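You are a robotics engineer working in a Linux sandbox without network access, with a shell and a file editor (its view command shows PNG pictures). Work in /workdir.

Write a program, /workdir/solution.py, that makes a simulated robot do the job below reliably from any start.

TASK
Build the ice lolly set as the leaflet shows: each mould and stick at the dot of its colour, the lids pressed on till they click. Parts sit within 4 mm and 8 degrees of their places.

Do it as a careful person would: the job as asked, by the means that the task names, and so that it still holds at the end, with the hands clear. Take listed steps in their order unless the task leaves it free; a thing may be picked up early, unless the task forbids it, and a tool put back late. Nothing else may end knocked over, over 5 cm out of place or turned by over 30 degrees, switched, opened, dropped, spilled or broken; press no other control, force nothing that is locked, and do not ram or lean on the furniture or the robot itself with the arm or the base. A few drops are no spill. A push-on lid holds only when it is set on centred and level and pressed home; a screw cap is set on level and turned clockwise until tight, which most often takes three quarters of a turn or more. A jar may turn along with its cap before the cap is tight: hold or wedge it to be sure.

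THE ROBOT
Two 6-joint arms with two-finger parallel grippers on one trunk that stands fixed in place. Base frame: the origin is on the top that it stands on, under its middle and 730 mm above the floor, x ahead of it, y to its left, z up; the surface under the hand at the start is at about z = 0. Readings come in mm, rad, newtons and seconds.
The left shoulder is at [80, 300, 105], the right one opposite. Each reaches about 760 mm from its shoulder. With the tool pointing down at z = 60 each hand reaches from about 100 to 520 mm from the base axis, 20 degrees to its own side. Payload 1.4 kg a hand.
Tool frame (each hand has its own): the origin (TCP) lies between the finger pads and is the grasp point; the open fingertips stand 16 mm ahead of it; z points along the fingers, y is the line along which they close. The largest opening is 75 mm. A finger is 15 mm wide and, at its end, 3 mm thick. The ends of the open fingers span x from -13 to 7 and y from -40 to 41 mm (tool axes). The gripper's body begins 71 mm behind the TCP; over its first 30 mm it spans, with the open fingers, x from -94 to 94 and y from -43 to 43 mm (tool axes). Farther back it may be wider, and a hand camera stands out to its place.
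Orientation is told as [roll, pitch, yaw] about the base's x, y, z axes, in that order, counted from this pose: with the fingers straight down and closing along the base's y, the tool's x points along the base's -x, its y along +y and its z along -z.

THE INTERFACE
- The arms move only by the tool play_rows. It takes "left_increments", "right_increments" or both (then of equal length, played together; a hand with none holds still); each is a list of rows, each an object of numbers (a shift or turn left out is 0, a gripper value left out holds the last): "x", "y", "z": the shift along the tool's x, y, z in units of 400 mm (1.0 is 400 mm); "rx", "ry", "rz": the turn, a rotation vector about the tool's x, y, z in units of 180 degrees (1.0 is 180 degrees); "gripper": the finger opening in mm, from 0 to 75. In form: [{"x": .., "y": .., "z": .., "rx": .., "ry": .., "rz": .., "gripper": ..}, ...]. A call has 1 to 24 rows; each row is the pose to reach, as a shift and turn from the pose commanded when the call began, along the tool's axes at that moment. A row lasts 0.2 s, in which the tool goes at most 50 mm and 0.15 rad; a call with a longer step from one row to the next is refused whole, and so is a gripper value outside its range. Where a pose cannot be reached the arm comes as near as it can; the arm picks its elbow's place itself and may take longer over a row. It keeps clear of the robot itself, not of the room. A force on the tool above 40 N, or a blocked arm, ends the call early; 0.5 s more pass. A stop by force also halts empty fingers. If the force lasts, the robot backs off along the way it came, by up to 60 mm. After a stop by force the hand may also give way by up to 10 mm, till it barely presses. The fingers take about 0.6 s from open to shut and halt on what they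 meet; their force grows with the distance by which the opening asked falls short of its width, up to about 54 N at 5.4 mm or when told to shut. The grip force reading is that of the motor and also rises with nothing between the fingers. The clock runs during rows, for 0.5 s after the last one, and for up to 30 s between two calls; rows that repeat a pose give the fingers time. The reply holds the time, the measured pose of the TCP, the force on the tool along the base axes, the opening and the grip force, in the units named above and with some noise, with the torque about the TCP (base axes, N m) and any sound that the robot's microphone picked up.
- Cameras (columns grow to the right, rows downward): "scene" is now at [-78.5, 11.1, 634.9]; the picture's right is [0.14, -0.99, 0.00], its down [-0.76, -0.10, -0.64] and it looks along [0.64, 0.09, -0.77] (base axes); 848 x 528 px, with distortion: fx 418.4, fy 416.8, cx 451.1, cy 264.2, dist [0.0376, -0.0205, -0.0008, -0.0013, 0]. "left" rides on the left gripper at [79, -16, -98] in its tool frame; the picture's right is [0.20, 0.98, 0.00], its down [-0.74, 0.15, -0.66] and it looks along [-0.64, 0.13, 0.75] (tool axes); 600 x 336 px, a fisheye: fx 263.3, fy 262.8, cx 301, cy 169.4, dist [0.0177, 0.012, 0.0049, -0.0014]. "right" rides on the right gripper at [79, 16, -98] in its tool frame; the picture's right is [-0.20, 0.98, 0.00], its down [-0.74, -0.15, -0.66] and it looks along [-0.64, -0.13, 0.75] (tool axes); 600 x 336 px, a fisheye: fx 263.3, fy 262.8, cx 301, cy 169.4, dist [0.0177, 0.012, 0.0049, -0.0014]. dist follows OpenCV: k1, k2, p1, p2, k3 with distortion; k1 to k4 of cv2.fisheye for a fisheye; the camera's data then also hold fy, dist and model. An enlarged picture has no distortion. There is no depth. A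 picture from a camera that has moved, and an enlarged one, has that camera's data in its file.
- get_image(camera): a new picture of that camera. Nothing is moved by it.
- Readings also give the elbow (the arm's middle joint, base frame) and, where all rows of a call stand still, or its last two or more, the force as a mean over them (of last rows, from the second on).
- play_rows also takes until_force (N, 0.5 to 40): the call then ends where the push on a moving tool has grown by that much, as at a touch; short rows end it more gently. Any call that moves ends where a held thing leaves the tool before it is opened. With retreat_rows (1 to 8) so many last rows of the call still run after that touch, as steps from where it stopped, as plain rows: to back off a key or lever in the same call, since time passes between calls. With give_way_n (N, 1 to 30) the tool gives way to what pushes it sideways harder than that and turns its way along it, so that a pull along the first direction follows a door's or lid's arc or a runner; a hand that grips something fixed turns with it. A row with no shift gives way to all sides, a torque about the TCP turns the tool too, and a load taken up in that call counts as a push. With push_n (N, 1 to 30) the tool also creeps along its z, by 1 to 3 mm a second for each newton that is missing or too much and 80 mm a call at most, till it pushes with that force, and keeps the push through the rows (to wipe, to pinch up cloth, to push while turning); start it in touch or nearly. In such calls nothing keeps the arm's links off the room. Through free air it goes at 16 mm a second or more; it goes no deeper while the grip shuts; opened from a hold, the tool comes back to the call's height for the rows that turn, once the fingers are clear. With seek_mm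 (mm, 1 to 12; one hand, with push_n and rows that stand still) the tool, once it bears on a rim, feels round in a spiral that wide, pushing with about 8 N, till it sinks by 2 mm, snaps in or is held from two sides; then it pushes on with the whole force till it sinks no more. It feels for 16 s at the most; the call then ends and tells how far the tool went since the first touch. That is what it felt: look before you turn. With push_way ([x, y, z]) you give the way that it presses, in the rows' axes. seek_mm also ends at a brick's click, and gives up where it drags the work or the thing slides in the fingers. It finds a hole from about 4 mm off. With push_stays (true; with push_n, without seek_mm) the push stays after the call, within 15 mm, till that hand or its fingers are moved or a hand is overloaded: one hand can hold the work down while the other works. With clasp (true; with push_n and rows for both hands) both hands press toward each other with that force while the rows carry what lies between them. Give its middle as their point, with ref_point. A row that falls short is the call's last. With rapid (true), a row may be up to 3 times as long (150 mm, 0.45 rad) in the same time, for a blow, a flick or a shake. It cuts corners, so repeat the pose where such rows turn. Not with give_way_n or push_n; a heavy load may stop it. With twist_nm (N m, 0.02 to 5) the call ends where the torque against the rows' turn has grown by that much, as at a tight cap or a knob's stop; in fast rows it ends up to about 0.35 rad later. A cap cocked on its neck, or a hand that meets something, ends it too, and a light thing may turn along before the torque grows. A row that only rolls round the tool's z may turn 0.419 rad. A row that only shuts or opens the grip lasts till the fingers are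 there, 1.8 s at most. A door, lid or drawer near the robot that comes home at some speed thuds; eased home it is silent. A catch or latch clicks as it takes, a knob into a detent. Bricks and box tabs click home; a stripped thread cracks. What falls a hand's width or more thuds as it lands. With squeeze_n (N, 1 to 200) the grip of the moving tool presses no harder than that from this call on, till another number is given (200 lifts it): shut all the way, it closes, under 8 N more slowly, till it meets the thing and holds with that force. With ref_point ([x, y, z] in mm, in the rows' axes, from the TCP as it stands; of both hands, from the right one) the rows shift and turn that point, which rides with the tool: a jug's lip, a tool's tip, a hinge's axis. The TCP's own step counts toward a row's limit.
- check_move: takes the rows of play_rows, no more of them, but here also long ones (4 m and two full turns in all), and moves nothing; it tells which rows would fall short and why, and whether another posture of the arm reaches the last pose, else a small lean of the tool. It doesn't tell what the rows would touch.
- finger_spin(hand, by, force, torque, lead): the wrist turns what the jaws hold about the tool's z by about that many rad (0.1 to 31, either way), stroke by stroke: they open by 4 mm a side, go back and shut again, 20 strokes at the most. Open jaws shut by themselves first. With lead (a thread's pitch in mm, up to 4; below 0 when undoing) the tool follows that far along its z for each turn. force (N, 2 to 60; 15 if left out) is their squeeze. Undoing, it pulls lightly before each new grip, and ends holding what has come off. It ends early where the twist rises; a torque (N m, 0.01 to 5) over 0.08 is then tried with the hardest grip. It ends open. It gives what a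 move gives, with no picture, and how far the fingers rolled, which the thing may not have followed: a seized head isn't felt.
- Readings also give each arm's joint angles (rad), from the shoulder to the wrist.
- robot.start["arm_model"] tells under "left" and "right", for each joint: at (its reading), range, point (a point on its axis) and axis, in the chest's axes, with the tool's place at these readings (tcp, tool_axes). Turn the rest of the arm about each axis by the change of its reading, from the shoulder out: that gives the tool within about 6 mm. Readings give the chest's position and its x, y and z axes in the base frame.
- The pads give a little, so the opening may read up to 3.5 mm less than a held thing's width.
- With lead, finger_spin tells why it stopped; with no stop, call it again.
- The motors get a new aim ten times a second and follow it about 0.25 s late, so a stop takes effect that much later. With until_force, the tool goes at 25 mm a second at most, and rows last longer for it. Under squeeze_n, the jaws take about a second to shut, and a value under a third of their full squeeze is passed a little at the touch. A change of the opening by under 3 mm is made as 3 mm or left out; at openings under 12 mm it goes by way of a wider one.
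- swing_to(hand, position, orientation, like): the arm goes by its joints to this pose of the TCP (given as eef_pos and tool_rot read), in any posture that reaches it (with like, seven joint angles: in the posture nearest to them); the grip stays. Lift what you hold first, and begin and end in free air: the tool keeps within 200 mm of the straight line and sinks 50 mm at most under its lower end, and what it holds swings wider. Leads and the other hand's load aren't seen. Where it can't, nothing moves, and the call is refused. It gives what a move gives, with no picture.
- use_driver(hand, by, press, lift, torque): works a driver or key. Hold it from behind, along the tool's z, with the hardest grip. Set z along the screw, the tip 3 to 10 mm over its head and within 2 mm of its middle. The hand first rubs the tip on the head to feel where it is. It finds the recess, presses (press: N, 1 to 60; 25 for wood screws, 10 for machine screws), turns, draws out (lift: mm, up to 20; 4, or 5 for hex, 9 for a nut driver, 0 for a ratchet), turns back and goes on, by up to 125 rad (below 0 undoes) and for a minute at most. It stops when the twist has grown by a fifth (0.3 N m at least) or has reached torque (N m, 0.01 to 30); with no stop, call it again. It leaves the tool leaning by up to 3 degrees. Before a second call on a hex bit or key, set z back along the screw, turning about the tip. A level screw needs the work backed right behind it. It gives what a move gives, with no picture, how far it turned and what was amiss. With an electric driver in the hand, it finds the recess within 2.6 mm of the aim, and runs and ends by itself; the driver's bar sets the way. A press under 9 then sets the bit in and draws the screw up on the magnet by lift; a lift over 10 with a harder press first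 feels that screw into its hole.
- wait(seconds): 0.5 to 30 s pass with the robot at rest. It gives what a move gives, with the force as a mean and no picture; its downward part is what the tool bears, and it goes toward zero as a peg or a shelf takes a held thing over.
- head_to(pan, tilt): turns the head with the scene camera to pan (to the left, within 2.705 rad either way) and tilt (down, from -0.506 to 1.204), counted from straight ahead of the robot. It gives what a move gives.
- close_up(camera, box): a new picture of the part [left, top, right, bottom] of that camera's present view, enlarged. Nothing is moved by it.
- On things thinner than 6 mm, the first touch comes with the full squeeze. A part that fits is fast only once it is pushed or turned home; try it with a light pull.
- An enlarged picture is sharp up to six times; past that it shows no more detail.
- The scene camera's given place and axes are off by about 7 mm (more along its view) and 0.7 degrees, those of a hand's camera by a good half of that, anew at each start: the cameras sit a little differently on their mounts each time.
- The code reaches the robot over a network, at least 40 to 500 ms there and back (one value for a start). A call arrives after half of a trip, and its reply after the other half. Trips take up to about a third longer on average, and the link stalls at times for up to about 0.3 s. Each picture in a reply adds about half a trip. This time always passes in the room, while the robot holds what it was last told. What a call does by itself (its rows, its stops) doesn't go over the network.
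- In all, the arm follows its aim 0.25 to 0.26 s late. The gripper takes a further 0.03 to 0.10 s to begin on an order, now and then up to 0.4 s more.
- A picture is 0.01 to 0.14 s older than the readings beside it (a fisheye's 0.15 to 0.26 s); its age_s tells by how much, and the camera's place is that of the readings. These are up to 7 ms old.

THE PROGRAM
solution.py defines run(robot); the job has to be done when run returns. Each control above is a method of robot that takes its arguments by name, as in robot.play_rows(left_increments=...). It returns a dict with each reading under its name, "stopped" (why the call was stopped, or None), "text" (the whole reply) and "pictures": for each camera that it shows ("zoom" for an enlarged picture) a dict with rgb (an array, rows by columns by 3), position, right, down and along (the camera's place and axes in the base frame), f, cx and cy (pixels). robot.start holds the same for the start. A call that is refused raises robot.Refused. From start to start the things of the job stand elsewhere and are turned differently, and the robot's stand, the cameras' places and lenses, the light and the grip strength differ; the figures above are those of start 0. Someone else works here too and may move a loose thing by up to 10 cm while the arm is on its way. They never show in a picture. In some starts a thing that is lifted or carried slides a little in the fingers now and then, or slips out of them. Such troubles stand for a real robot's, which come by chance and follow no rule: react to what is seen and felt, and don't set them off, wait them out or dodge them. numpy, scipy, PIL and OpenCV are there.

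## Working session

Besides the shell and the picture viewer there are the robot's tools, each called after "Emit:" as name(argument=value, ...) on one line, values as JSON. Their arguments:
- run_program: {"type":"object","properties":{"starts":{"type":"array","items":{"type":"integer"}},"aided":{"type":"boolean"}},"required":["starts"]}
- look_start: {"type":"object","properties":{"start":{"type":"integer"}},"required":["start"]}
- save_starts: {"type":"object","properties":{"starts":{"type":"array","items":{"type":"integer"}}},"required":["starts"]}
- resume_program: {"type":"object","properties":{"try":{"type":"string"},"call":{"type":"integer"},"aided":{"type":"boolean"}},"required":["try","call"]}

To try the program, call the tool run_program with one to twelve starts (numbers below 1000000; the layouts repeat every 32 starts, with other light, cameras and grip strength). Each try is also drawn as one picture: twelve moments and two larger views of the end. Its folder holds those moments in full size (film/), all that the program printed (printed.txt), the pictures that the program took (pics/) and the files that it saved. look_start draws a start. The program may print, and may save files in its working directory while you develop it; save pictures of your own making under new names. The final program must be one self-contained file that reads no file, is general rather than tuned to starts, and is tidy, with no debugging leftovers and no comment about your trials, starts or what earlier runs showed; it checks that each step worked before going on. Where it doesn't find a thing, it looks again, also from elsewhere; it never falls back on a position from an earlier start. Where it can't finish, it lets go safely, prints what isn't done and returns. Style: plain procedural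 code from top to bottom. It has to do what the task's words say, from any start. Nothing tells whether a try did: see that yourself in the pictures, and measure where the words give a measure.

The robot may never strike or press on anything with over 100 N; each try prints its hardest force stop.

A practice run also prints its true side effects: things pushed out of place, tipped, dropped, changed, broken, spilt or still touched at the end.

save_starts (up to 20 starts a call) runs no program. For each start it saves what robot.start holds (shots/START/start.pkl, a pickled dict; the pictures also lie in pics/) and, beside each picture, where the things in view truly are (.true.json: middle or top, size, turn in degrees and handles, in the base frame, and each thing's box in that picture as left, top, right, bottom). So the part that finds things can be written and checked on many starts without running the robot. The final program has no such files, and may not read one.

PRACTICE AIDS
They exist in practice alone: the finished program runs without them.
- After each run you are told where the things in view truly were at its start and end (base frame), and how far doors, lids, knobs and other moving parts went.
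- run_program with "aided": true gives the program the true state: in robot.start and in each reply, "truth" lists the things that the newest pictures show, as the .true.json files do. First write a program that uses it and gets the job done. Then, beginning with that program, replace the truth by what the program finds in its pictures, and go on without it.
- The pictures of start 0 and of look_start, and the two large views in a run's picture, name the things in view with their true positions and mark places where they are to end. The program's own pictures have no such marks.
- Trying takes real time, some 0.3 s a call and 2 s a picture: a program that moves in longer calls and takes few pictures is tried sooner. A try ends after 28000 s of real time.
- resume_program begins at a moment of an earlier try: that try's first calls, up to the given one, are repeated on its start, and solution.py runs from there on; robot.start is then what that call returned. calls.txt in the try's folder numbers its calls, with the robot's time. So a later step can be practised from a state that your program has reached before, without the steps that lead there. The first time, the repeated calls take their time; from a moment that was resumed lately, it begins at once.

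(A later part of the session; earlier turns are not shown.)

```bash
cd /workdir; cat src/p8*.py
```

```text
# ---------------------------------------------------------------- handling parts

def stand_of(job):
    return [job.base] + [item for item in job.parts if item.seat is not None]


def play_of(item, shift=1.5, rise=0.5, tilt=1.5, yaw=2.0):
    return freedom([item], upright_frame(item), spread(shift, rise, tilt, yaw))


def slip_of(arm, share=1.0):
    """How the held part may have moved: mostly along the pads, and turning between them."""
    return freedom([arm.held], arm.T, share * np.array([3, 0.8, 3, 1.5 * DEG, 5 * DEG, 1.5 * DEG]))


def look(job, arm, points, targets, freedoms, rough=()):
    """Fits the targets to close views from the hand and from the head, and puts the hand's pose right."""
    views = [close_view(job, camera, points) for camera in (arm.hand, "scene")]
    riders = [views[0]] + ([] if arm.held is None else [arm.held])
    doubt = spread(1 + norm(arm.T[:2, 3] - job.base.T[:2, 3]) / 120, 1.2, 0.3, 0.3)
    fit(views, targets, freedoms + [freedom(riders, arm.T, doubt), freedom(views[1:], arm.T, spread(0.5, 0.5, 0.02, 0.02))],
        everything(job), (3, 2, 1.2, 0.7, 0.4, 0.3), rough)
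    T = views[0].T @ inv(arm.mount)
    arm.fix, arm.T = T @ inv(arm.T) @ arm.fix, T
    if arm.held is not None:
        arm.grasp = inv(T) @ arm.held.T
    return views


def plain_to_see(item):
    return item.match > 0.55 and item.support > 0.45 * item.seen and item.seen > 0.8 * item.shape.radius


def around(item, margin):
    return corners_of(item) + margin * unit(corners_of(item) - middle_of(item))


def try_poses(job, views, item, poses, play):
    """While the item does not fit the views well, fits it from each of these poses, and keeps the best."""
    best = item.support, item.match, item.seen, item.T
    for rough in ((), (9, 6, 4)):
        for T in poses:
            if best[1] < 0.78:
                item.T = T
                fit(views, [item], [play()], everything(job), (3, 2, 2, 1.2, 0.7, 0.4, 0.3), rough)
                best = max(best, (item.support, item.match, item.seen, item.T), key=lambda trial: trial[0])
    item.support, item.match, item.seen, item.T = best


def see_held(job, arm):
    """Finds how the part lies in the fingers, also where it has turned or slid; says whether it could."""
    item, expected = arm.held, arm.grasp
    views = look(job, arm, around(item, 12), [item], [slip_of(arm)])
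    slips = [(0, 0, turn) for turn in (0, 18, -18, 45, -45)] + [(8, 0, 0), (-8, 0, 0), (0, 8, 0), (0, -8, 0)]
    try_poses(job, views, item, [arm.T @ pose((x, 0, z), Y * turn * DEG) @ expected for x, z, turn in slips],
              lambda: slip_of(arm, 3))
    arm.grasp = inv(arm.T) @ item.T if plain_to_see(item) else expected
    item.T = arm.T @ arm.grasp
    return plain_to_see(item)


def grip(job, arm, item, tool, width):
    """Shuts the fingers on the item, which comes into line with them, and checks that they hold it."""
    set_fingers(job, arm, 0, 45)
    if not width - 5 < arm.opening < width + 3 or arm.opening < 1:
        set_fingers(job, arm, width + SPARE)
        raise Stuck(f"the fingers missed the {item.colour} {item.kind}")
    off = offset(arm.T, item.T @ tool @ inv(arm.T)) * (1, 0, 1, 0, 1, 0)
    arm.held, arm.width, arm.grasp, item.sunk = item, width, pose(off[:3], off[3:]) @ inv(tool), -1


def let_go(job, arm):
    set_fingers(job, arm, arm.width + 9)
    arm.held = None


def pick(job, arm, item, tool, width, skew):
    opening, expected = min(75, width + (SPARE if skew is UPRIGHT else SPARE + 14)), item.T
    travel(job, arm, link_angles(arm, above(arm, item.T @ tool @ skew, STANDOFF)), opening)
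    settle(job, arm, above(arm, item.T @ tool @ skew, STANDOFF - 8), 3, 2)
    views = look(job, arm, around(item, 12), [item], [play_of(item, 4, 0.5, 2, 4)], (5,))
    try_poses(job, views, item, [expected], lambda: play_of(item, 12, 3, 10, 12))
    if not plain_to_see(item):
        forget(job, item)
        raise Stuck(f"the {item.colour} {item.kind} is not where it was")
    if not alike_poses(item.kind, item.T, expected, 9, 12 * DEG):
        raise Stuck(f"the {item.colour} {item.kind} has moved")
    T, foot, lift = item.T @ tool @ skew, item.T[:3, 3], lift_for(job, item) + 4
    settle(job, arm, above(arm, T, 24), 1.5, 3)
    if norm(settle(job, arm, T, 1.1, 4)) > 5:
        raise Stuck(f"something is in the way of the {item.colour} {item.kind}")
    grip(job, arm, item, tool, width)
    T = pose(np.clip(foot - (arm.T @ arm.grasp)[:3, 3], -2, 2)) @ arm.T
    reach(job, arm, above(arm, T, max(lift, STANDOFF), lift), 7)
    check_hold(arm)
    see_held(job, arm)


def hand_over(job, giver, T, tool, width):
    """The other hand takes the part, held up at the pose T, with this grip."""
    item, taker = giver.held, other_arm(job, giver)
    travel(job, giver, link_angles(giver, T @ inv(giver.grasp)))
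    see_held(job, giver)
    travel(job, taker, link_angles(taker, item.T @ tool @ pose(-Z * STANDOFF)), width + SPARE)
    look(job, taker, around(item, 12), [item], [play_of(item, 2, 2, 2, 2)], (4,))
    giver.grasp = inv(giver.T) @ item.T
    check_hold(giver)
    if not plain_to_see(item):
        raise Stuck(f"the {taker.hand} camera does not make out the {item.colour} {item.kind}")
    settle(job, taker, item.T @ tool @ pose(-Z * 22), 1.5, 3)
    if norm(settle(job, taker, item.T @ tool, 0.8, 3)) > 4:
        raise Stuck("the hands are in each other's way")
    grip(job, taker, item, tool, width)
    let_go(job, giver)
    reach(job, giver, giver.T @ pose(-Z * STANDOFF))
    check_hold(taker)
    park(job, giver)
    see_held(job, taker)


def find_stand(job):
    """Finds the base anew, with all that stands on it; says whether it has moved."""
    stand, before = stand_of(job), job.base.T
    T = base_by_dots(job, wide_view(job, "scene"))
    if T is not None and gap_between(T, before)[0] > 4:
        for item in stand:
            item.T = T @ inv(before) @ item.T
    view = close_view(job, "scene", around(job.base, 25))
    dots = dots_on(job.base, job.dots)
    marks = dots + [job.base] + seated(job, "deck")
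    fit([view], marks, [freedom(stand + dots, job.base.T, spread(8, 0.01, 0.002, 3))], everything(job),
        (4, 3, 2, 1.2, 0.7, 0.4, 0.3))
    if sum(plain_to_see(mark) * (1 if mark.kind == "dot" else 3) for mark in marks) < 3:
        raise Stuck("the stand is not to be seen")
    return norm(corners_of(job.base) - carry(before, job.base.shape.corners), axis=1).max() > 2


def aim(job, arm, x, afresh=False):
    """Looks at the held part and its seat together. Gives the tool's pose for the part to be home.

    From close by the part hides its seat, which is then taken to be much where it was seen before.
    """
    item, hosts = arm.held, hosts_of(job, arm.held.kind, x)
    for host in hosts if afresh else ():
        host.T = nearest_pose(host, seat_pose(job, host.kind, host.seat))
    marks = hosts + [deck for deck in seated(job, "deck") if KINDS[item.kind].host != "deck"]
    sway = np.array([1.3, 0.7, 0.2, 0.7 * DEG, 1 * DEG, 0.8 * DEG]) * (1 if afresh else 0.35)
    freedoms = [slip_of(arm, 0.5), freedom(stand_of(job), job.base.T, spread(1, 0.02, 0.01, 0.3))]
    freedoms += [freedom([mark], mark.T @ pose(mark.shape.middle), sway) for mark in marks]
    mouth = carry(drawn_pose(job, item.kind, x), square(KINDS[item.kind].depth - 12, 70, 70))
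    look(job, arm, np.vstack([around(item, 6), mouth]), [item, job.base] + marks, freedoms)
    if afresh and any(host.match < 0.35 and host.seen > host.shape.radius for host in hosts):
        raise Stuck(f"the seat of the {item.colour} {item.kind} is not as it was")
    if not plain_to_see(item) and not see_held(job, arm):
        raise Stuck(f"the {item.colour} {item.kind} does not show in the fingers")
    return nearest_pose(item, seat_pose(job, item.kind, x)) @ inv(arm.grasp)


def press(job, arm, force):
    """Pushes straight down with about this force, by commanding the soft joints beyond where they stand."""
    start, links = arm.q, arm.fix @ link_poses(arm.angles, arm.hand)
    point = arm.T[:3, 3] if arm.held is None else middle_of(arm.held)
    bent = np.clip(start + joint_torques(links, point, -Z * force) / STIFFNESS, JOINT_LOW, JOINT_HIGH)
    play(job, arm, list(between(arm, [arm.command, bent], 7)[1:]))
    play(job, arm, list(between(arm, [arm.command, arm.q], 15)[1:]))


def height_over(arm, home):
    """How far the held part still has to go down."""
    return (arm.T @ arm.grasp - home @ arm.grasp)[2, 3]


def press_on(job, arm, home):
    """Presses the lid harder and harder till it clicks, unless it stands on the mould's rim."""
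    clicks = job.clicks
    reach(job, arm, raised(home, -1), 3)
    for force in (8, 22, 31, 40):
        if job.clicks == clicks and (force < 10 or height_over(arm, home) < 4):
            press(job, arm, force)
    return job.clicks > clicks


def slide_in(job, arm, home, depth):
    """Lowers the part in stages, with a light push wherever it sticks."""
    for height in sorted({max(depth - 14, 0), 8 * (depth > 30), 0}, reverse=True):
        settle(job, arm, raised(home, height - 1.5), 1.2, 2)
        for force in (4, 8, 13):
            if height_over(arm, home) > (height + 3 if height else 1) and (force < 10 or height_over(arm, home) < depth - 3):
                press(job, arm, force)
        if height_over(arm, home) > height + 3:
            return False
    return True


def insert(job, arm, x):
    """Lines the part up over its seat and lowers it in. Says whether it went home; if not, it is lifted again."""
    depth = KINDS[arm.held.kind].depth
    home = aim(job, arm, x, afresh=True)
    settle(job, arm, raised(home, depth + 14), 2, 2)
    for _ in range(3):
        settle(job, arm, raised(home, depth + 5), 1.2, 3)
        before, home = home, aim(job, arm, x)
        if norm((home @ arm.grasp - before @ arm.grasp)[:3, 3] * (1, 1, 0.5)) < 1.8:
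            break
    settle(job, arm, raised(home, depth + 2), 0.6 if depth < 30 else 0.9, 7)
    done = press_on(job, arm, home) if arm.held.kind == "lid" else slide_in(job, arm, home, depth)
    if not done:
        reach(job, arm, raised(home, depth + 20), 7)
    return done


def in_place(job, item, x):
    T = drawn_pose(job, item.kind, x)
    level = abs(middle_of(item)[2] - carry(T, item.shape.middle)[2]) < 2
    return plain_to_see(item) and level and alike_poses(item.kind, item.T, T, 3.2, (12 if item.kind == "filler" else 6) * DEG)


def place(job, arm, x):
    item = arm.held
    for _ in range(3):
        costs, goals = seat_costs(job, arm, item, x, inv(arm.grasp)[None], np.array([arm.width]), -2)
        if not np.isfinite(costs[0]):
            raise Stuck(f"the {item.colour} {item.kind} lies badly in the fingers")
        travel(job, arm, link_angles(arm, raised(goals[0] @ inv(arm.grasp), KINDS[item.kind].depth + 20)))
        if not find_stand(job):
            break
    if not any(insert(job, arm, x) for _ in range(3)):
        raise Stuck(f"the {item.colour} {item.kind} does not go in")
    let_go(job, arm)
    item.seat = x
    reach(job, arm, above(arm, arm.T, STANDOFF))
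    item.T = nearest_pose(item, seat_pose(job, item.kind, x))
    marks = [item] + (hosts_of(job, item.kind, x) or [job.base])
    views = look(job, arm, around(item, 25), marks, [play_of(item, 2, 2, 3, 3)])
    if item.kind != "lid" and not in_place(job, item, x):
        item.seat = None
        try_poses(job, views, item, [raised(item.T, height) for height in (0, 8)], lambda: play_of(item, 8, 8, 10, 10))
        if not plain_to_see(item):
            forget(job, item)
        raise Stuck(f"the {item.colour} {item.kind} is not in its place")


def free_spot(job, arm, x):
    """A pose in which the held part can be let go on the table, and from which it is easy to bring to its seat."""
    item, kind, count = arm.held, KINDS[arm.held.kind], 2500
    things, held_at = obstacles(job, item), item.T
    for ways, drop in ((kind.steady, 0), (kind.steady, 6), ([0], 0), (kind.steady, 15), (range(len(kind.rests)), 30)):
        rests = np.array([resting(item.kind, None, kind.rests[k] @ same, 0, np.zeros(3)).T for k in ways for same in kind.same])
        poses = spin(Z, job.random.uniform(-np.pi, np.pi, count)) @ rests[job.random.integers(len(rests), size=count)]
        poses[:, :2, 3] += job.random.uniform((130, -450), (520, 450), (count, 2))
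        free = clearance(balls_of(thing(item.kind, T=poses)), [other for other in things if other.kind != "table"], 70)
        poses, free = raised(poses[free > 15], drop), free[free > 15]
        costs = awkwardness(arm, poses @ inv(arm.grasp), np.full(len(poses), arm.width + 9), 8, things) - free / 30
        trials = []
        for k in best_few(costs + (poses[:, 2, 2] < 0.9), 12):
            item.T = raised(poses[k], -drop)
            trials.append((costs[k] + min(plan_for(job, item, x, False).cost, 7), k))
        item.T = held_at
        if trials:
            return poses[min(trials)[1]]
    raise Stuck(f"there is no room to put the {item.colour} {item.kind} down")


def put_down(job, arm):
    """Sets the held part on a free spot of the table."""
    item, T = arm.held, free_spot(job, arm, seat_for(job, arm.held))
    travel(job, arm, link_angles(arm, above(arm, T @ inv(arm.grasp), STANDOFF)))
    settle(job, arm, raised(T @ inv(arm.grasp), 6), 1.5, 3)
    settle(job, arm, raised(T @ inv(arm.grasp), -2), 1, 3)
    let_go(job, arm)
    reach(job, arm, above(arm, arm.T, STANDOFF))
    item.T, item.shifts = T, item.shifts + 1
    put_at_rest(job, item)
    look(job, arm, around(item, 25), [item], [play_of(item, 4, 0.5, 2, 4)])
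    if not plain_to_see(item):
        forget(job, item)


# ---------------------------------------------------------------- the job

AHEAD, ASIDE = (0, 0.9), [(0.7, 0.95), (-0.7, 0.95), (0, 1.2)]      # the head's pan and tilt


def empty_seats(job):
    """The seats that are still empty in the first unfinished step, each as kind, colour and place along the base."""
    row = list(zip(job.dots, SEATS))[::-1]
    steps = {"frame": [("blue", x) for x in SOCKETS], "deck": [("blue", 0)], "mould": row,
             "lid": [("white", x) for _, x in row], "stick": row, "filler": [("pink", FILLER_SEAT)]}
    for kind, seats in steps.items():
        empty = [(kind, colour, x) for colour, x in seats if not seated(job, kind, x)]
        if empty:
            return empty
    return []


def seat_for(job, item):
    return next(x for _, colour, x in empty_seats(job) if colour == item.colour)


def back_off(job, arm):
    """Where the hand is close to something, takes it up or back, whichever leaves it more room."""
    things = obstacles(job, arm.held) + parts_now(other_arm(job, arm))
    poses = [arm.T, above(arm, arm.T, 35), arm.T @ pose(-Z * 35)]
    gaps = clearance(arm_balls(arm, link_angles(arm, np.array(poses)), arm.opening, arm.held is not None), things)
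    if gaps[0] < 8:
        reach(job, arm, poses[1] if gaps[1] > min(gaps[2], 4) else poses[2])


def clear_hands(job):
    """After a step that failed: backs the hands off and parks the empty ones. Gives the arm that holds a part, if any."""
    take_in(job, job.robot.wait(seconds=1))
    for arm in sorted(job.arms.values(), key=lambda arm: arm.held is not None):
        if lost_hold(arm):
            forget(job, arm.held)
            arm.held = None
        back_off(job, arm)
        if arm.held is None:
            park(job, arm)
    return next((arm for arm in job.arms.values() if arm.held is not None), None)


def go_on_with(job, arm):
    """Tries again to seat the held part, first as it is and then with the other hand. Failing that, puts it down."""
    item, x, taker, grips = arm.held, seat_for(job, arm.held), other_arm(job, arm), grips_of(arm.held.kind)
    see_held(job, arm)
    grips.tools[0], grips.widths[0] = inv(arm.grasp), arm.width
    if job.failures < 3 and np.isfinite(seat_costs(job, arm, item, x, grips.tools[:1], grips.widths[:1], -2)[0][0]):
        return place(job, arm, x)
    held = np.where(np.arange(len(grips.widths)) == 0, 0, np.inf)
    seat = seat_costs(job, taker, item, x, grips.tools, grips.widths)[0] + grips.costs
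    cost, _, k, T = plan_passing(job, item, grips, arm, held, seat)
    if job.failures > 4 or not np.isfinite(cost):
        return put_down(job, arm)
    hand_over(job, arm, T, grips.tools[k], grips.widths[k])
    place(job, taker, x)


def all_found(job):
    return not any(missing(job, colour) for colour in WANTED)


def look_round(job, ways):
    """Looks for the parts that are not known with the head, ahead first and then these other ways."""
    survey(job, "scene")
    if ways and not all_found(job):
        for pan, tilt in ways:
            if not all_found(job):
                turn_head(job, pan, tilt)
                survey(job, "scene")
        turn_head(job, *AHEAD)
        wide_view(job, "scene")


def look_from_above(job, colour, kind):
    """Looks for a part with the hands' cameras, over the stand and over each patch of the table."""
    for spot in [middle_of(job.base)[:2]] + [(x, side * y) for y in (170, 420) for x in (240, 460) for side in (1, -1)]:
        arm = job.arms["left" if spot[1] > 0 else "right"]
        for angles in viewpoints(job, arm, square(20, 200, 200, spot), 2):
            if kind in missing(job, colour):
                travel(job, arm, angles)
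                take_in(job, job.robot.wait(seconds=0.5))
                survey(job, arm.hand)
        park(job, arm)


def find_in_seats(job):
    """A part that is missing may have dropped into its seat. A lid there has yet to be pressed on."""
    for kind, colour, x in empty_seats(job):
        if kind in missing(job, colour):
            item = thing(kind, colour, seat_pose(job, kind, x))
            view = close_view(job, "scene", around(item, 25))
            fit([view], [item], [play_of(item, 2, 2, 3, 3)], everything(job), (3, 2, 1.2, 0.7, 0.4, 0.3))
            if plain_to_see(item):
                job.parts.append(item)


def take_stock(job):
    """Makes sure that the loose parts lie where they are thought to, and looks for those that don't."""
    forget_the_gone(job)
    if not all_found(job):
        for arm in job.arms.values():
            park(job, arm)
        find_stand(job)
        find_in_seats(job)
        known = len(job.parts)
        look_round(job, ASIDE if job.failures else [])
        if any(item.kind == "stick" for item in job.parts[known:]):
            find_stick_tray(job)
    for kind, colour, x in empty_seats(job):
        if job.failures > 1 and kind in missing(job, colour):
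            look_from_above(job, colour, kind)
        for item in loose_parts(job):
            if (item.kind, item.colour) == (kind, colour) and kind != "lid" and in_place(job, item, x):
                item.seat = x


def turn_head(job, pan, tilt):
    take_in(job, job.robot.head_to(pan=pan, tilt=tilt))


def prepare(job):
    """Finds the base, the room and the parts, and calibrates both arms."""
    turn_head(job, *AHEAD)
    for arm in job.arms.values():
        play(job, arm, [PARKED])
    for pan, tilt in [AHEAD] + ASIDE:
        turn_head(job, pan, tilt)
        if find_base(job):
            break
    else:
        raise Stuck("the base is not to be seen")
    turn_head(job, *AHEAD)
    view = wide_view(job, "scene")
    find_room(job, view)
    look_round(job, ASIDE)
    find_trays(job, view)
    for arm in job.arms.values():
        for _ in range(3):
            seen, moved = calibrate(job, arm), find_stand(job)
            if seen and not moved:
                break
        else:
            raise Stuck(f"the {arm.hand} camera does not make out the base")


def fill_a_seat(job):
    plan = choose(job, empty_seats(job))
    arm = plan.arm
    park(job, other_arm(job, arm))
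    pick(job, arm, plan.item, *plan.grips[0], plan.skew)
    if plan.meeting is not None:
        hand_over(job, arm, plan.meeting, *plan.grips[1])
        arm = other_arm(job, arm)
    if plan.x is None:
        put_down(job, arm)
    else:
        place(job, arm, plan.x)


def build(job):
    for _ in range(70):
        try:
            holder = clear_hands(job) if job.failures else None
            if holder is not None:
                go_on_with(job, holder)
            else:
                take_stock(job)
                if not empty_seats(job):
                    return
                fill_a_seat(job)
            job.failures = 0
        except Stuck as why:
            job.failures += 1
            if job.failures > 7:
                raise
            print("Trying again:", why)


def finish(job):
    """Takes the hands clear, and tells what is not done."""
    if job.base is not None:
        for _ in range(3):
            try:
                holder = clear_hands(job)
                if holder is not None:
                    put_down(job, holder)
                    park(job, holder)
                break
            except Stuck as why:
                print("The hands are not yet clear:", why)
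    left = [f"{item.colour} {item.kind}" for item in loose_parts(job)]
    left += [f"{colour} {kind} (not found)" for colour in WANTED for kind in missing(job, colour)]
    print("Not in place: " + ", ".join(left) if left else "The set is built.")


def run(robot):
    job = Record(robot=robot, arms={hand: new_arm(robot.start, hand) for hand in SIDE}, white={}, lenses={},
                 scene_mount=np.eye(4), room=[thing("table", T=UPRIGHT), thing("trunk", T=UPRIGHT)], fixtures=[],
                 parts=[], base=None, dots=None, clicks=0, failures=0, random=np.random.default_rng(0))
    try:
        prepare(job)
        build(job)
    except Stuck as why:
        print("Giving up:", why)
    finish(job)
```

```bash
cd /workdir; cat src/p6*.py; cat dev/d2.py dev/d1.py
```

```text
# ---------------------------------------------------------------- keeping clear

def balls_of(item):
    """The balls (x, y, z, radius) that fill a thing; it may have many poses."""
    balls = item.shape.balls
    places = balls[:, :3] @ np.swapaxes(item.T[..., :3, :3], -1, -2) + item.T[..., None, :3, 3]
    return np.concatenate([places, np.broadcast_to(balls[:, 3:], places.shape[:-1] + (1,))], -1)


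def arm_balls(arm, angles, opening, loaded=False):
    links = arm.fix @ link_poses(angles, arm.hand)
    parts = arm_parts(arm, links, opening)[:5]
    if loaded:
        parts.append(thing(arm.held.kind, T=links[..., 6, :, :] @ arm.grasp))
    return np.concatenate([balls_of(part) for part in parts], -2)


def clearance(balls, things, most=40.0):
    """For each set of balls, how near it comes to any of the things."""
    flat = balls.reshape(-1, 4).astype(np.float32)
    gaps = np.full(len(flat), most, np.float32)
    for item in things:
        M = inv(item.T).astype(np.float32)
        local = flat[:, :3] @ M[:3, :3].T + M[:3, 3]
        outside = np.abs(local - np.float32(item.shape.middle)) - np.float32(item.shape.half)
        near = np.flatnonzero(np.maximum(np.maximum(outside[:, 0], outside[:, 1]), outside[:, 2]) - flat[:, 3] < gaps)
        local, least = local[near].T, gaps[near] + flat[near, 3]
        for middle, half in zip(np.float32(item.shape.box_middles), np.float32(item.shape.box_halves)):
            outside = np.abs(local - middle[:, None]) - half[:, None]
            least = np.minimum(least, norm(np.maximum(outside, 0), axis=0) + np.minimum(outside.max(0), 0))
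        gaps[near] = least - flat[near, 3]
    return gaps.reshape(balls.shape[:-1]).min(-1)


def other_arm(job, arm):
    return job.arms["left" if arm.hand == "right" else "right"]


def obstacles(job, but=None):
    return job.room + [item for item in everything(job) if item is not but]


# ---------------------------------------------------------------- moving

class Stuck(Exception):
    """A step did not work."""


PARKED = np.array([0, -0.6, 1.25, 1.45, 0, 0])


def take_in(job, reply):
    for hand, arm in job.arms.items():
        note_tool(arm, read_tool(reply, hand))
        arm.opening = reply[hand + "_opening"]
    job.clicks += "snap" in reply["text"] or "click" in reply["text"]
    job.touching = "leant on" in reply["text"]


def play(job, arm, commands, opening=None, **options):
    """Takes the motors through these angles, a row for each."""
    commands = between(arm, [arm.command, *commands], 40)[1:]
    for first in range(0, len(commands), 24):
        part = np.array(commands[first:first + 24])
        steps = inv(tool_pose(arm.command, arm.hand)) @ tool_pose(part, arm.hand)
        rows = [dict(zip(("x", "y", "z", "rx", "ry", "rz"), np.r_[step[:3, 3] / 400, turn_of(step) / np.pi].tolist()))
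                for step in steps]
        if opening is not None:
            rows[0]["gripper"] = float(np.clip(opening, 0, 75))
        try:
            reply = job.robot.play_rows(**{arm.hand + "_increments": rows}, **options)
        except job.robot.Refused as why:
            raise Stuck(f"the {arm.hand} arm refuses: {why}")
        take_in(job, reply)
        arm.command = arm.q if reply["stopped"] or f"row {len(rows)}:" in reply["text"] else part[-1]
        if reply["stopped"]:
            raise Stuck(f"the {arm.hand} arm was stopped: {reply['stopped']}")


def between(arm, corners, step):
    """Postures from corner to corner, so close that the tool goes about step mm from one to the next."""
    way = [corners[0]]
    for a, b in zip(corners, corners[1:]):
        tools = tool_pose(np.linspace(a, b, 7), arm.hand)
        length = 6 * (np.array([gap_between(A, B) for A, B in zip(tools, tools[1:])]) * (1, 280)).max()
        way += list(np.linspace(a, b, int(max(length, 150 * np.abs(b - a).max()) / step) + 2)[1:])
    return np.array(way)


def route(job, arm, goal, opening):
    """Postures from the present one to the goal that keep clear of everything, and their clearances."""
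    things = obstacles(job, arm.held) + parts_now(other_arm(job, arm))
    up = -np.eye(6)[1]
    vias = [[]] + [[arm.angles + a * up, goal + b * up] for a, b in ((0.1, 0.1), (0.22, 0.22), (0.4, 0.4), (0.6, 0.6))]
    for _ in range(60):
        lifts, shake = job.random.uniform(0, 0.5, (2, 1)), job.random.normal(0, (0.15, 0.05, 0.15, 0.2, 0.2, 0.2), (2, 6))
        vias.append(list(np.array([arm.angles, goal]) + lifts * up + shake * job.random.uniform(0.2, 1.5)))
    trials = []
    for via in vias:
        way = between(arm, [arm.angles] + [np.clip(q, JOINT_LOW + 0.08, JOINT_HIGH - 0.08) for q in via] + [goal], 11)
        gaps = clearance(arm_balls(arm, way, opening, arm.held is not None), things, 80) - arm.doubt
        gone = 2.0 * np.arange(len(way))
        wanted = np.minimum(22, np.minimum(gaps[0] + gone, gaps[-1] + gone[::-1]) - 2)
        trials.append(((wanted - gaps).max(), way, gaps))
        if trials[-1][0] <= 0:
            break
    _, way, gaps = min(trials, key=lambda trial: trial[0])
    if gaps.min() < min(6, gaps[0] - 1.5, gaps[-1] - 1.5):
        raise Stuck(f"the {arm.hand} arm has no free way")
    return way, gaps


def drive(job, arm, way, opening=None):
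    """Takes the links through these postures. Each command leads its joint by what the friction will keep back."""
    gone, commands = np.zeros(6), []
    for before, angles in zip([arm.angles, *way], way):
        gone = angles - before + gone * (gone * (angles - before) > 0)
        friction = FRICTION + PLAY + DRAG * np.abs(weight_torques(angles, arm.hand))
        commands.append(motor_angles(arm, angles) + arm.bias + friction * np.tanh(gone / (0.2 * DEG)))
    if joint_room(np.array(commands)).min() < -0.06:
        raise Stuck(f"the {arm.hand} arm cannot reach that far")
    play(job, arm, np.clip(commands, JOINT_LOW + 0.005, JOINT_HIGH - 0.005), opening)
    if np.abs(way[-1] - arm.angles).max() < 0.7 * DEG:
        arm.bias = np.clip(arm.bias + 0.2 * (way[-1] - arm.angles), -0.4 * DEG, 0.4 * DEG)


def travel(job, arm, goal, opening=None):
    """Goes to a posture through free air, slowly where it comes near to things."""
    arm.fix = arm.stand
    way, gaps = route(job, arm, goal, max(arm.opening, opening or 0))
    kept = [k for k in range(1, len(way)) if k % 3 == 0 or gaps[max(k - 2, 0):k + 3].min() < 25 or k >= len(way) - 2]
    drive(job, arm, way[kept], opening)
    check_hold(arm)


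def park(job, arm):
    if np.abs(arm.angles - PARKED).max() > 0.15:
        travel(job, arm, PARKED)


def reach(job, arm, T, step=10):
    """Goes straight to a pose nearby."""
    distance, angle = gap_between(arm.T, T)
    count = int(max(distance / step, angle / 0.06)) + 1
    drive(job, arm, link_angles(arm, np.array([blend(arm.T, T, (k + 1) / count) for k in range(count)])))


def settle(job, arm, T, within=0.7, tries=4):
    """Reaches till the fingers, or the foot of what they hold, are there. Gives what is left to go."""
    point = np.zeros(3) if arm.held is None else arm.grasp[:3, 3]
    for _ in range(tries):
        reach(job, arm, T)
        if job.touching:
            raise Stuck(f"the {arm.hand} arm touches something")
        left = carry(T, point) - carry(arm.T, point)
        if norm(left * (1, 1, 0.4)) < within and gap_between(arm.T, T)[1] < within * DEG:
            break
    return left


def set_fingers(job, arm, opening, squeeze=200):
    play(job, arm, [arm.command] * 2, opening, squeeze_n=squeeze)


def lost_hold(arm):
    return arm.held is not None and arm.opening < min(3, arm.width - 3)


def check_hold(arm):
    if lost_hold(arm):
        raise Stuck(f"the {arm.held.colour} {arm.held.kind} has left the fingers")


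# ---------------------------------------------------------------- calibrating an arm

def viewpoints(job, arm, points, count):
    """Postures, unlike one another, from which the hand's camera sees most of the points past the fingers."""
    yaw, tilt, swing, across, down, far = job.random.uniform((-2.4, -0.4, -0.5, -0.6, -0.45, 170),
                                                             (2.4, 0.6, 0.5, 0.6, 0.4, 340), (20000, 6)).T
    tools = spin(Z, yaw) @ spin(Y, -tilt) @ spin(X, swing) @ FINGERS_DOWN
    cameras = tools @ arm.mount @ spin(Y, across) @ spin(X, -down)
    tools[:, :3, 3] = points.mean(0) - cameras[:, :3, 3] - far[:, None] * cameras[:, :3, 2]
    angles = link_angles(arm, tools)
    view = wide_view(job, arm.hand)
    uv = project(view, (inv(tools @ arm.mount) @ np.c_[points, np.ones(len(points))].T)[:, :3].transpose(0, 2, 1))
    fingers = cv2.dilate(covered(view, parts_now(arm)[:3], view.image.shape[:2]), np.ones((15, 15)))
    shown = in_picture(view, uv, 25) & (np.abs(uv[..., 0] - view.lens["cx"]) < 230)
    shown[shown] = fingers[tuple(np.int32(uv[shown]).T[::-1])] == 0
    angles = angles[(joint_room(angles) > 0.12) & (np.abs(angles[:, 4]) < 0.7) & (shown.mean(1) > 0.85)][:500]
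    angles = angles[clearance(arm_balls(arm, angles, arm.opening), obstacles(job), 80) > 50]
    chosen = [np.median(angles, 0)] if len(angles) else []
    for _ in range(min(count, len(angles))):
        apart = norm((angles[:, None] - chosen) * (3, 2, 2, 1.5, 1.5, 1), axis=2).min(1)
        chosen.append(angles[apart.argmin() if len(chosen) == 1 else apart.argmax()])
    return chosen[1:]


def fit_arm(job, arm, sightings):
    """The joints' zeros, the camera's mount and the arm's stand that explain where its camera was seen to be."""
    doubt = np.r_[np.full(6, 0.04), spread(3, 3, 0.35, 0.35), spread(1.5, 0.5, 0.1, 0.35)]

    def misfit(x):
        arm.zero, arm.mount, arm.stand = x[:6], arm.told_mount @ pose(x[6:9], x[9:12]), nudge(job.base.T, x[12:])
        cameras = [arm.stand @ tool_pose(angles + arm.zero, arm.hand) @ arm.mount for angles, _ in sightings]
        offs = [offset(job.base.T, seen @ inv(camera)) for (_, seen), camera in zip(sightings, cameras)]
        return np.r_[(offs / spread(0.5, 0.5, 0.25, 0.15)).ravel(), x / doubt]

    misfit(least_squares(misfit, np.zeros(18), x_scale=doubt, loss="soft_l1", f_scale=2).x)
    arm.fix = arm.stand
    note_tool(arm, tool_pose(arm.q, arm.hand))


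def calibrate(job, arm):
    """Looks at the base from several sides to learn where the camera and fingers truly are; says whether it could."""
    dots, sightings, arm.doubt = dots_on(job.base, job.dots), [], 30
    points = np.vstack([carry(job.base.T, square(PLATE, 270, 70))] + [dot.T[:3, 3] for dot in dots])
    set_fingers(job, arm, 15)
    for angles in viewpoints(job, arm, points, 14):
        travel(job, arm, angles)
        take_in(job, job.robot.wait(seconds=0.5))
        view = wide_view(job, arm.hand)
        seen = base_by_dots(job, view)
        if seen is None:
            continue
        view.T = job.base.T @ inv(seen) @ view.T
        fit([view], [job.base] + dots, [freedom([view], job.base.T, spread(8, 15, 3, 3))], everything(job),
            (6, 4, 3, 2, 1.5, 1, 0.7, 0.5))
        if job.base.match > 0.55:
            sightings.append((arm.angles - arm.zero, view.T))
            fit_arm(job, arm, sightings)
            arm.doubt = max(0, 24 - 6 * len(sightings))
        if len(sightings) == 8:
            break
    park(job, arm)
    return len(sightings) >= 5


from d1 import *
def until(job,kind):
    for t in job.parts:
        order=list(S.KINDS)
        if order.index(t.kind)<order.index(kind): 
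            xs=[x for k,c,x in [(k,c,x) for k,c,x in allseats(job)] if k==t.kind and c==t.colour and not S.seated(job,k,x)]
            t.seat=xs[0]; t.T=S.drawn_pose(job,t.kind,xs[0])
def allseats(job):
    row=list(zip(job.dots,S.SEATS))
    return [('frame','blue',x) for x in S.SOCKETS]+[('deck','blue',0)]+[('mould',c,x) for c,x in row]+[('lid','white',x) for c,x in row]+[('stick',c,x) for c,x in row]+[('filler','pink',102)]
HARD=[(1,'mould',230,486),(8,'mould',430,516),(8,'mould',285,515),(10,'mould',533,442),(14,'mould',535,440),(16,'mould',300,505),(16,'mould',520,506),(17,'mould',585,380),(18,'mould',470,438),(23,'mould',563,353),
 (2,'lid',590,294),(1,'lid',154,310),(7,'lid',224,224),(9,'lid',654,314),(27,'lid',610,277),(29,'lid',624,257),(31,'lid',476,240)]
def case(k,kind,x,y):
    job=load(k); until(job,kind)
    item=min((t for t in job.parts if t.kind==kind),key=lambda t:np.hypot(*(S.middle_of(t)[:2]-(x,y))))
    job.parts=[t for t in job.parts if t is item or t.kind!=kind or (kind=='mould' and t.T[2,2]<0.5)]
    return job,item
if __name__=='__main__':
  rng=np.random.default_rng(0); D=S.DEG
  for h in HARD:
    job,item=case(*h); print(h)
    for hand in ('left','right'):
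      arm=job.arms[hand]; n=40000
      if item.kind=='mould':
        z=rng.uniform(8,68,n); w=np.interp(z,(0,44),(33,40)); line=np.tile(S.Y,(n,1))*rng.choice([-1,1],n)[:,None]; place=np.c_[z*0,z*0,z]
      else:
        l=rng.integers(2,size=n); w=np.array([28,48])[l]; line=np.eye(3)[l]*rng.choice([-1,1],n)[:,None]; place=np.eye(3)[1-l]*(rng.uniform(-1,1,n)*np.array([14,5])[l])[:,None]+(0,0,10.5)
      y=line@item.T[:3,:3].T; zz=S.unit(-S.Z+y*y[:,2:]); T=np.tile(np.eye(4),(n,1,1)); T[:,:3,:3]=np.stack([np.cross(y,zz),y,zz],2); T[:,:3,3]=S.carry(item.T,place)
      pitch,sx,sz,depth=rng.uniform((-70*D,-35*D,-45*D,2),(70*D,35*D,45*D,13),(n,4)).T
      sh=np.tile(np.eye(4),(n,1,1)); sh[:,0,3]=2; sh[:,2,3]=-depth
      small=rng.choice([0,0.5,1],(2,n)); sx=sx*small[0]; sz=sz*small[1]
      T=T@S.spin(S.Z,sz)@S.spin(S.X,sx)@S.spin(S.Y,pitch)@sh
      skew=np.arccos(np.clip(np.abs((T[:,:3,1]*y).sum(1)),0,1))
      op=np.minimum(np.round((w/np.cos(skew)+20*np.tan(skew)+12)/5)*5,75)
      ok=np.flatnonzero(S.joint_room(S.link_angles(arm,T))>0.04)
      c=S.awkwardness(arm,T[ok],op[ok],18,S.obstacles(job,item),item) if len(ok) else np.zeros(0)
      f=np.isfinite(c); ok,c=ok[f],c[f]
      s=''
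      for lim in (1,15,25,35,45):
        m=skew[ok]<lim*D
        if m.any(): k=ok[m][c[m].argmin()]; s+=f' | <{lim}: n{m.sum()} c{c[m].min():.1f} p{pitch[k]/D:.0f} x{sx[k]/D:.0f} z{sz[k]/D:.0f} d{depth[k]:.0f} at{np.abs(place[k]).max():.0f} w{w[k]:.0f}'
      if s or hand=='left': print('   ',hand,s,flush=True)
from emu import *
def load(k):
    job=pickle.load(open(f'/workdir/tmp/jobs/{k}.pkl','rb'))
    for t in job.room+S.everything(job): t.shape=S.SHAPES[t.kind]
    for a in job.arms.values(): a.doubt=0
    return job
if __name__=='__main__':
  for k in eval(sys.argv[1]):
    job=load(k); t0=time.time(); out=[]; notes=[]
    while S.empty_seats(job):
        seats=S.empty_seats(job)
        try: p=S.choose(job,seats)
        except S.Stuck as e:
            kind,c,x=seats[0]; L=[t for t in S.loose_parts(job) if (t.kind,t.colour)==(kind,c)]
            if not L: notes.append(f'MISSING {c} {kind}'); job.parts.append(S.thing(kind,c,np.eye(4))); L=job.parts[-1:]
            else: notes.append('NONE '+say(L[0]))
            L[0].seat=x; L[0].T=S.drawn_pose(job,kind,x); out.append(kind[0]+'X'); continue
        tag=('h' if p.meeting is not None else 't' if p.x is None else '')+('s' if p.skew is not S.UPRIGHT else '')
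        out.append(f'{p.item.kind[0]}{p.arm.hand[0].upper()}{p.cost:.1f}{tag}')
        if p.cost>7 or p.x is None: notes.append(f'{p.cost:.1f}{tag} '+say(p.item))
        x=p.x if p.x is not None else S.seat_for(job,p.item)
        p.item.seat=x; p.item.T=S.drawn_pose(job,p.item.kind,x)
    print(k,' '.join(out),f'{time.time()-t0:.0f}s',flush=True)
    for n in notes: print('      ',n,flush=True)
```

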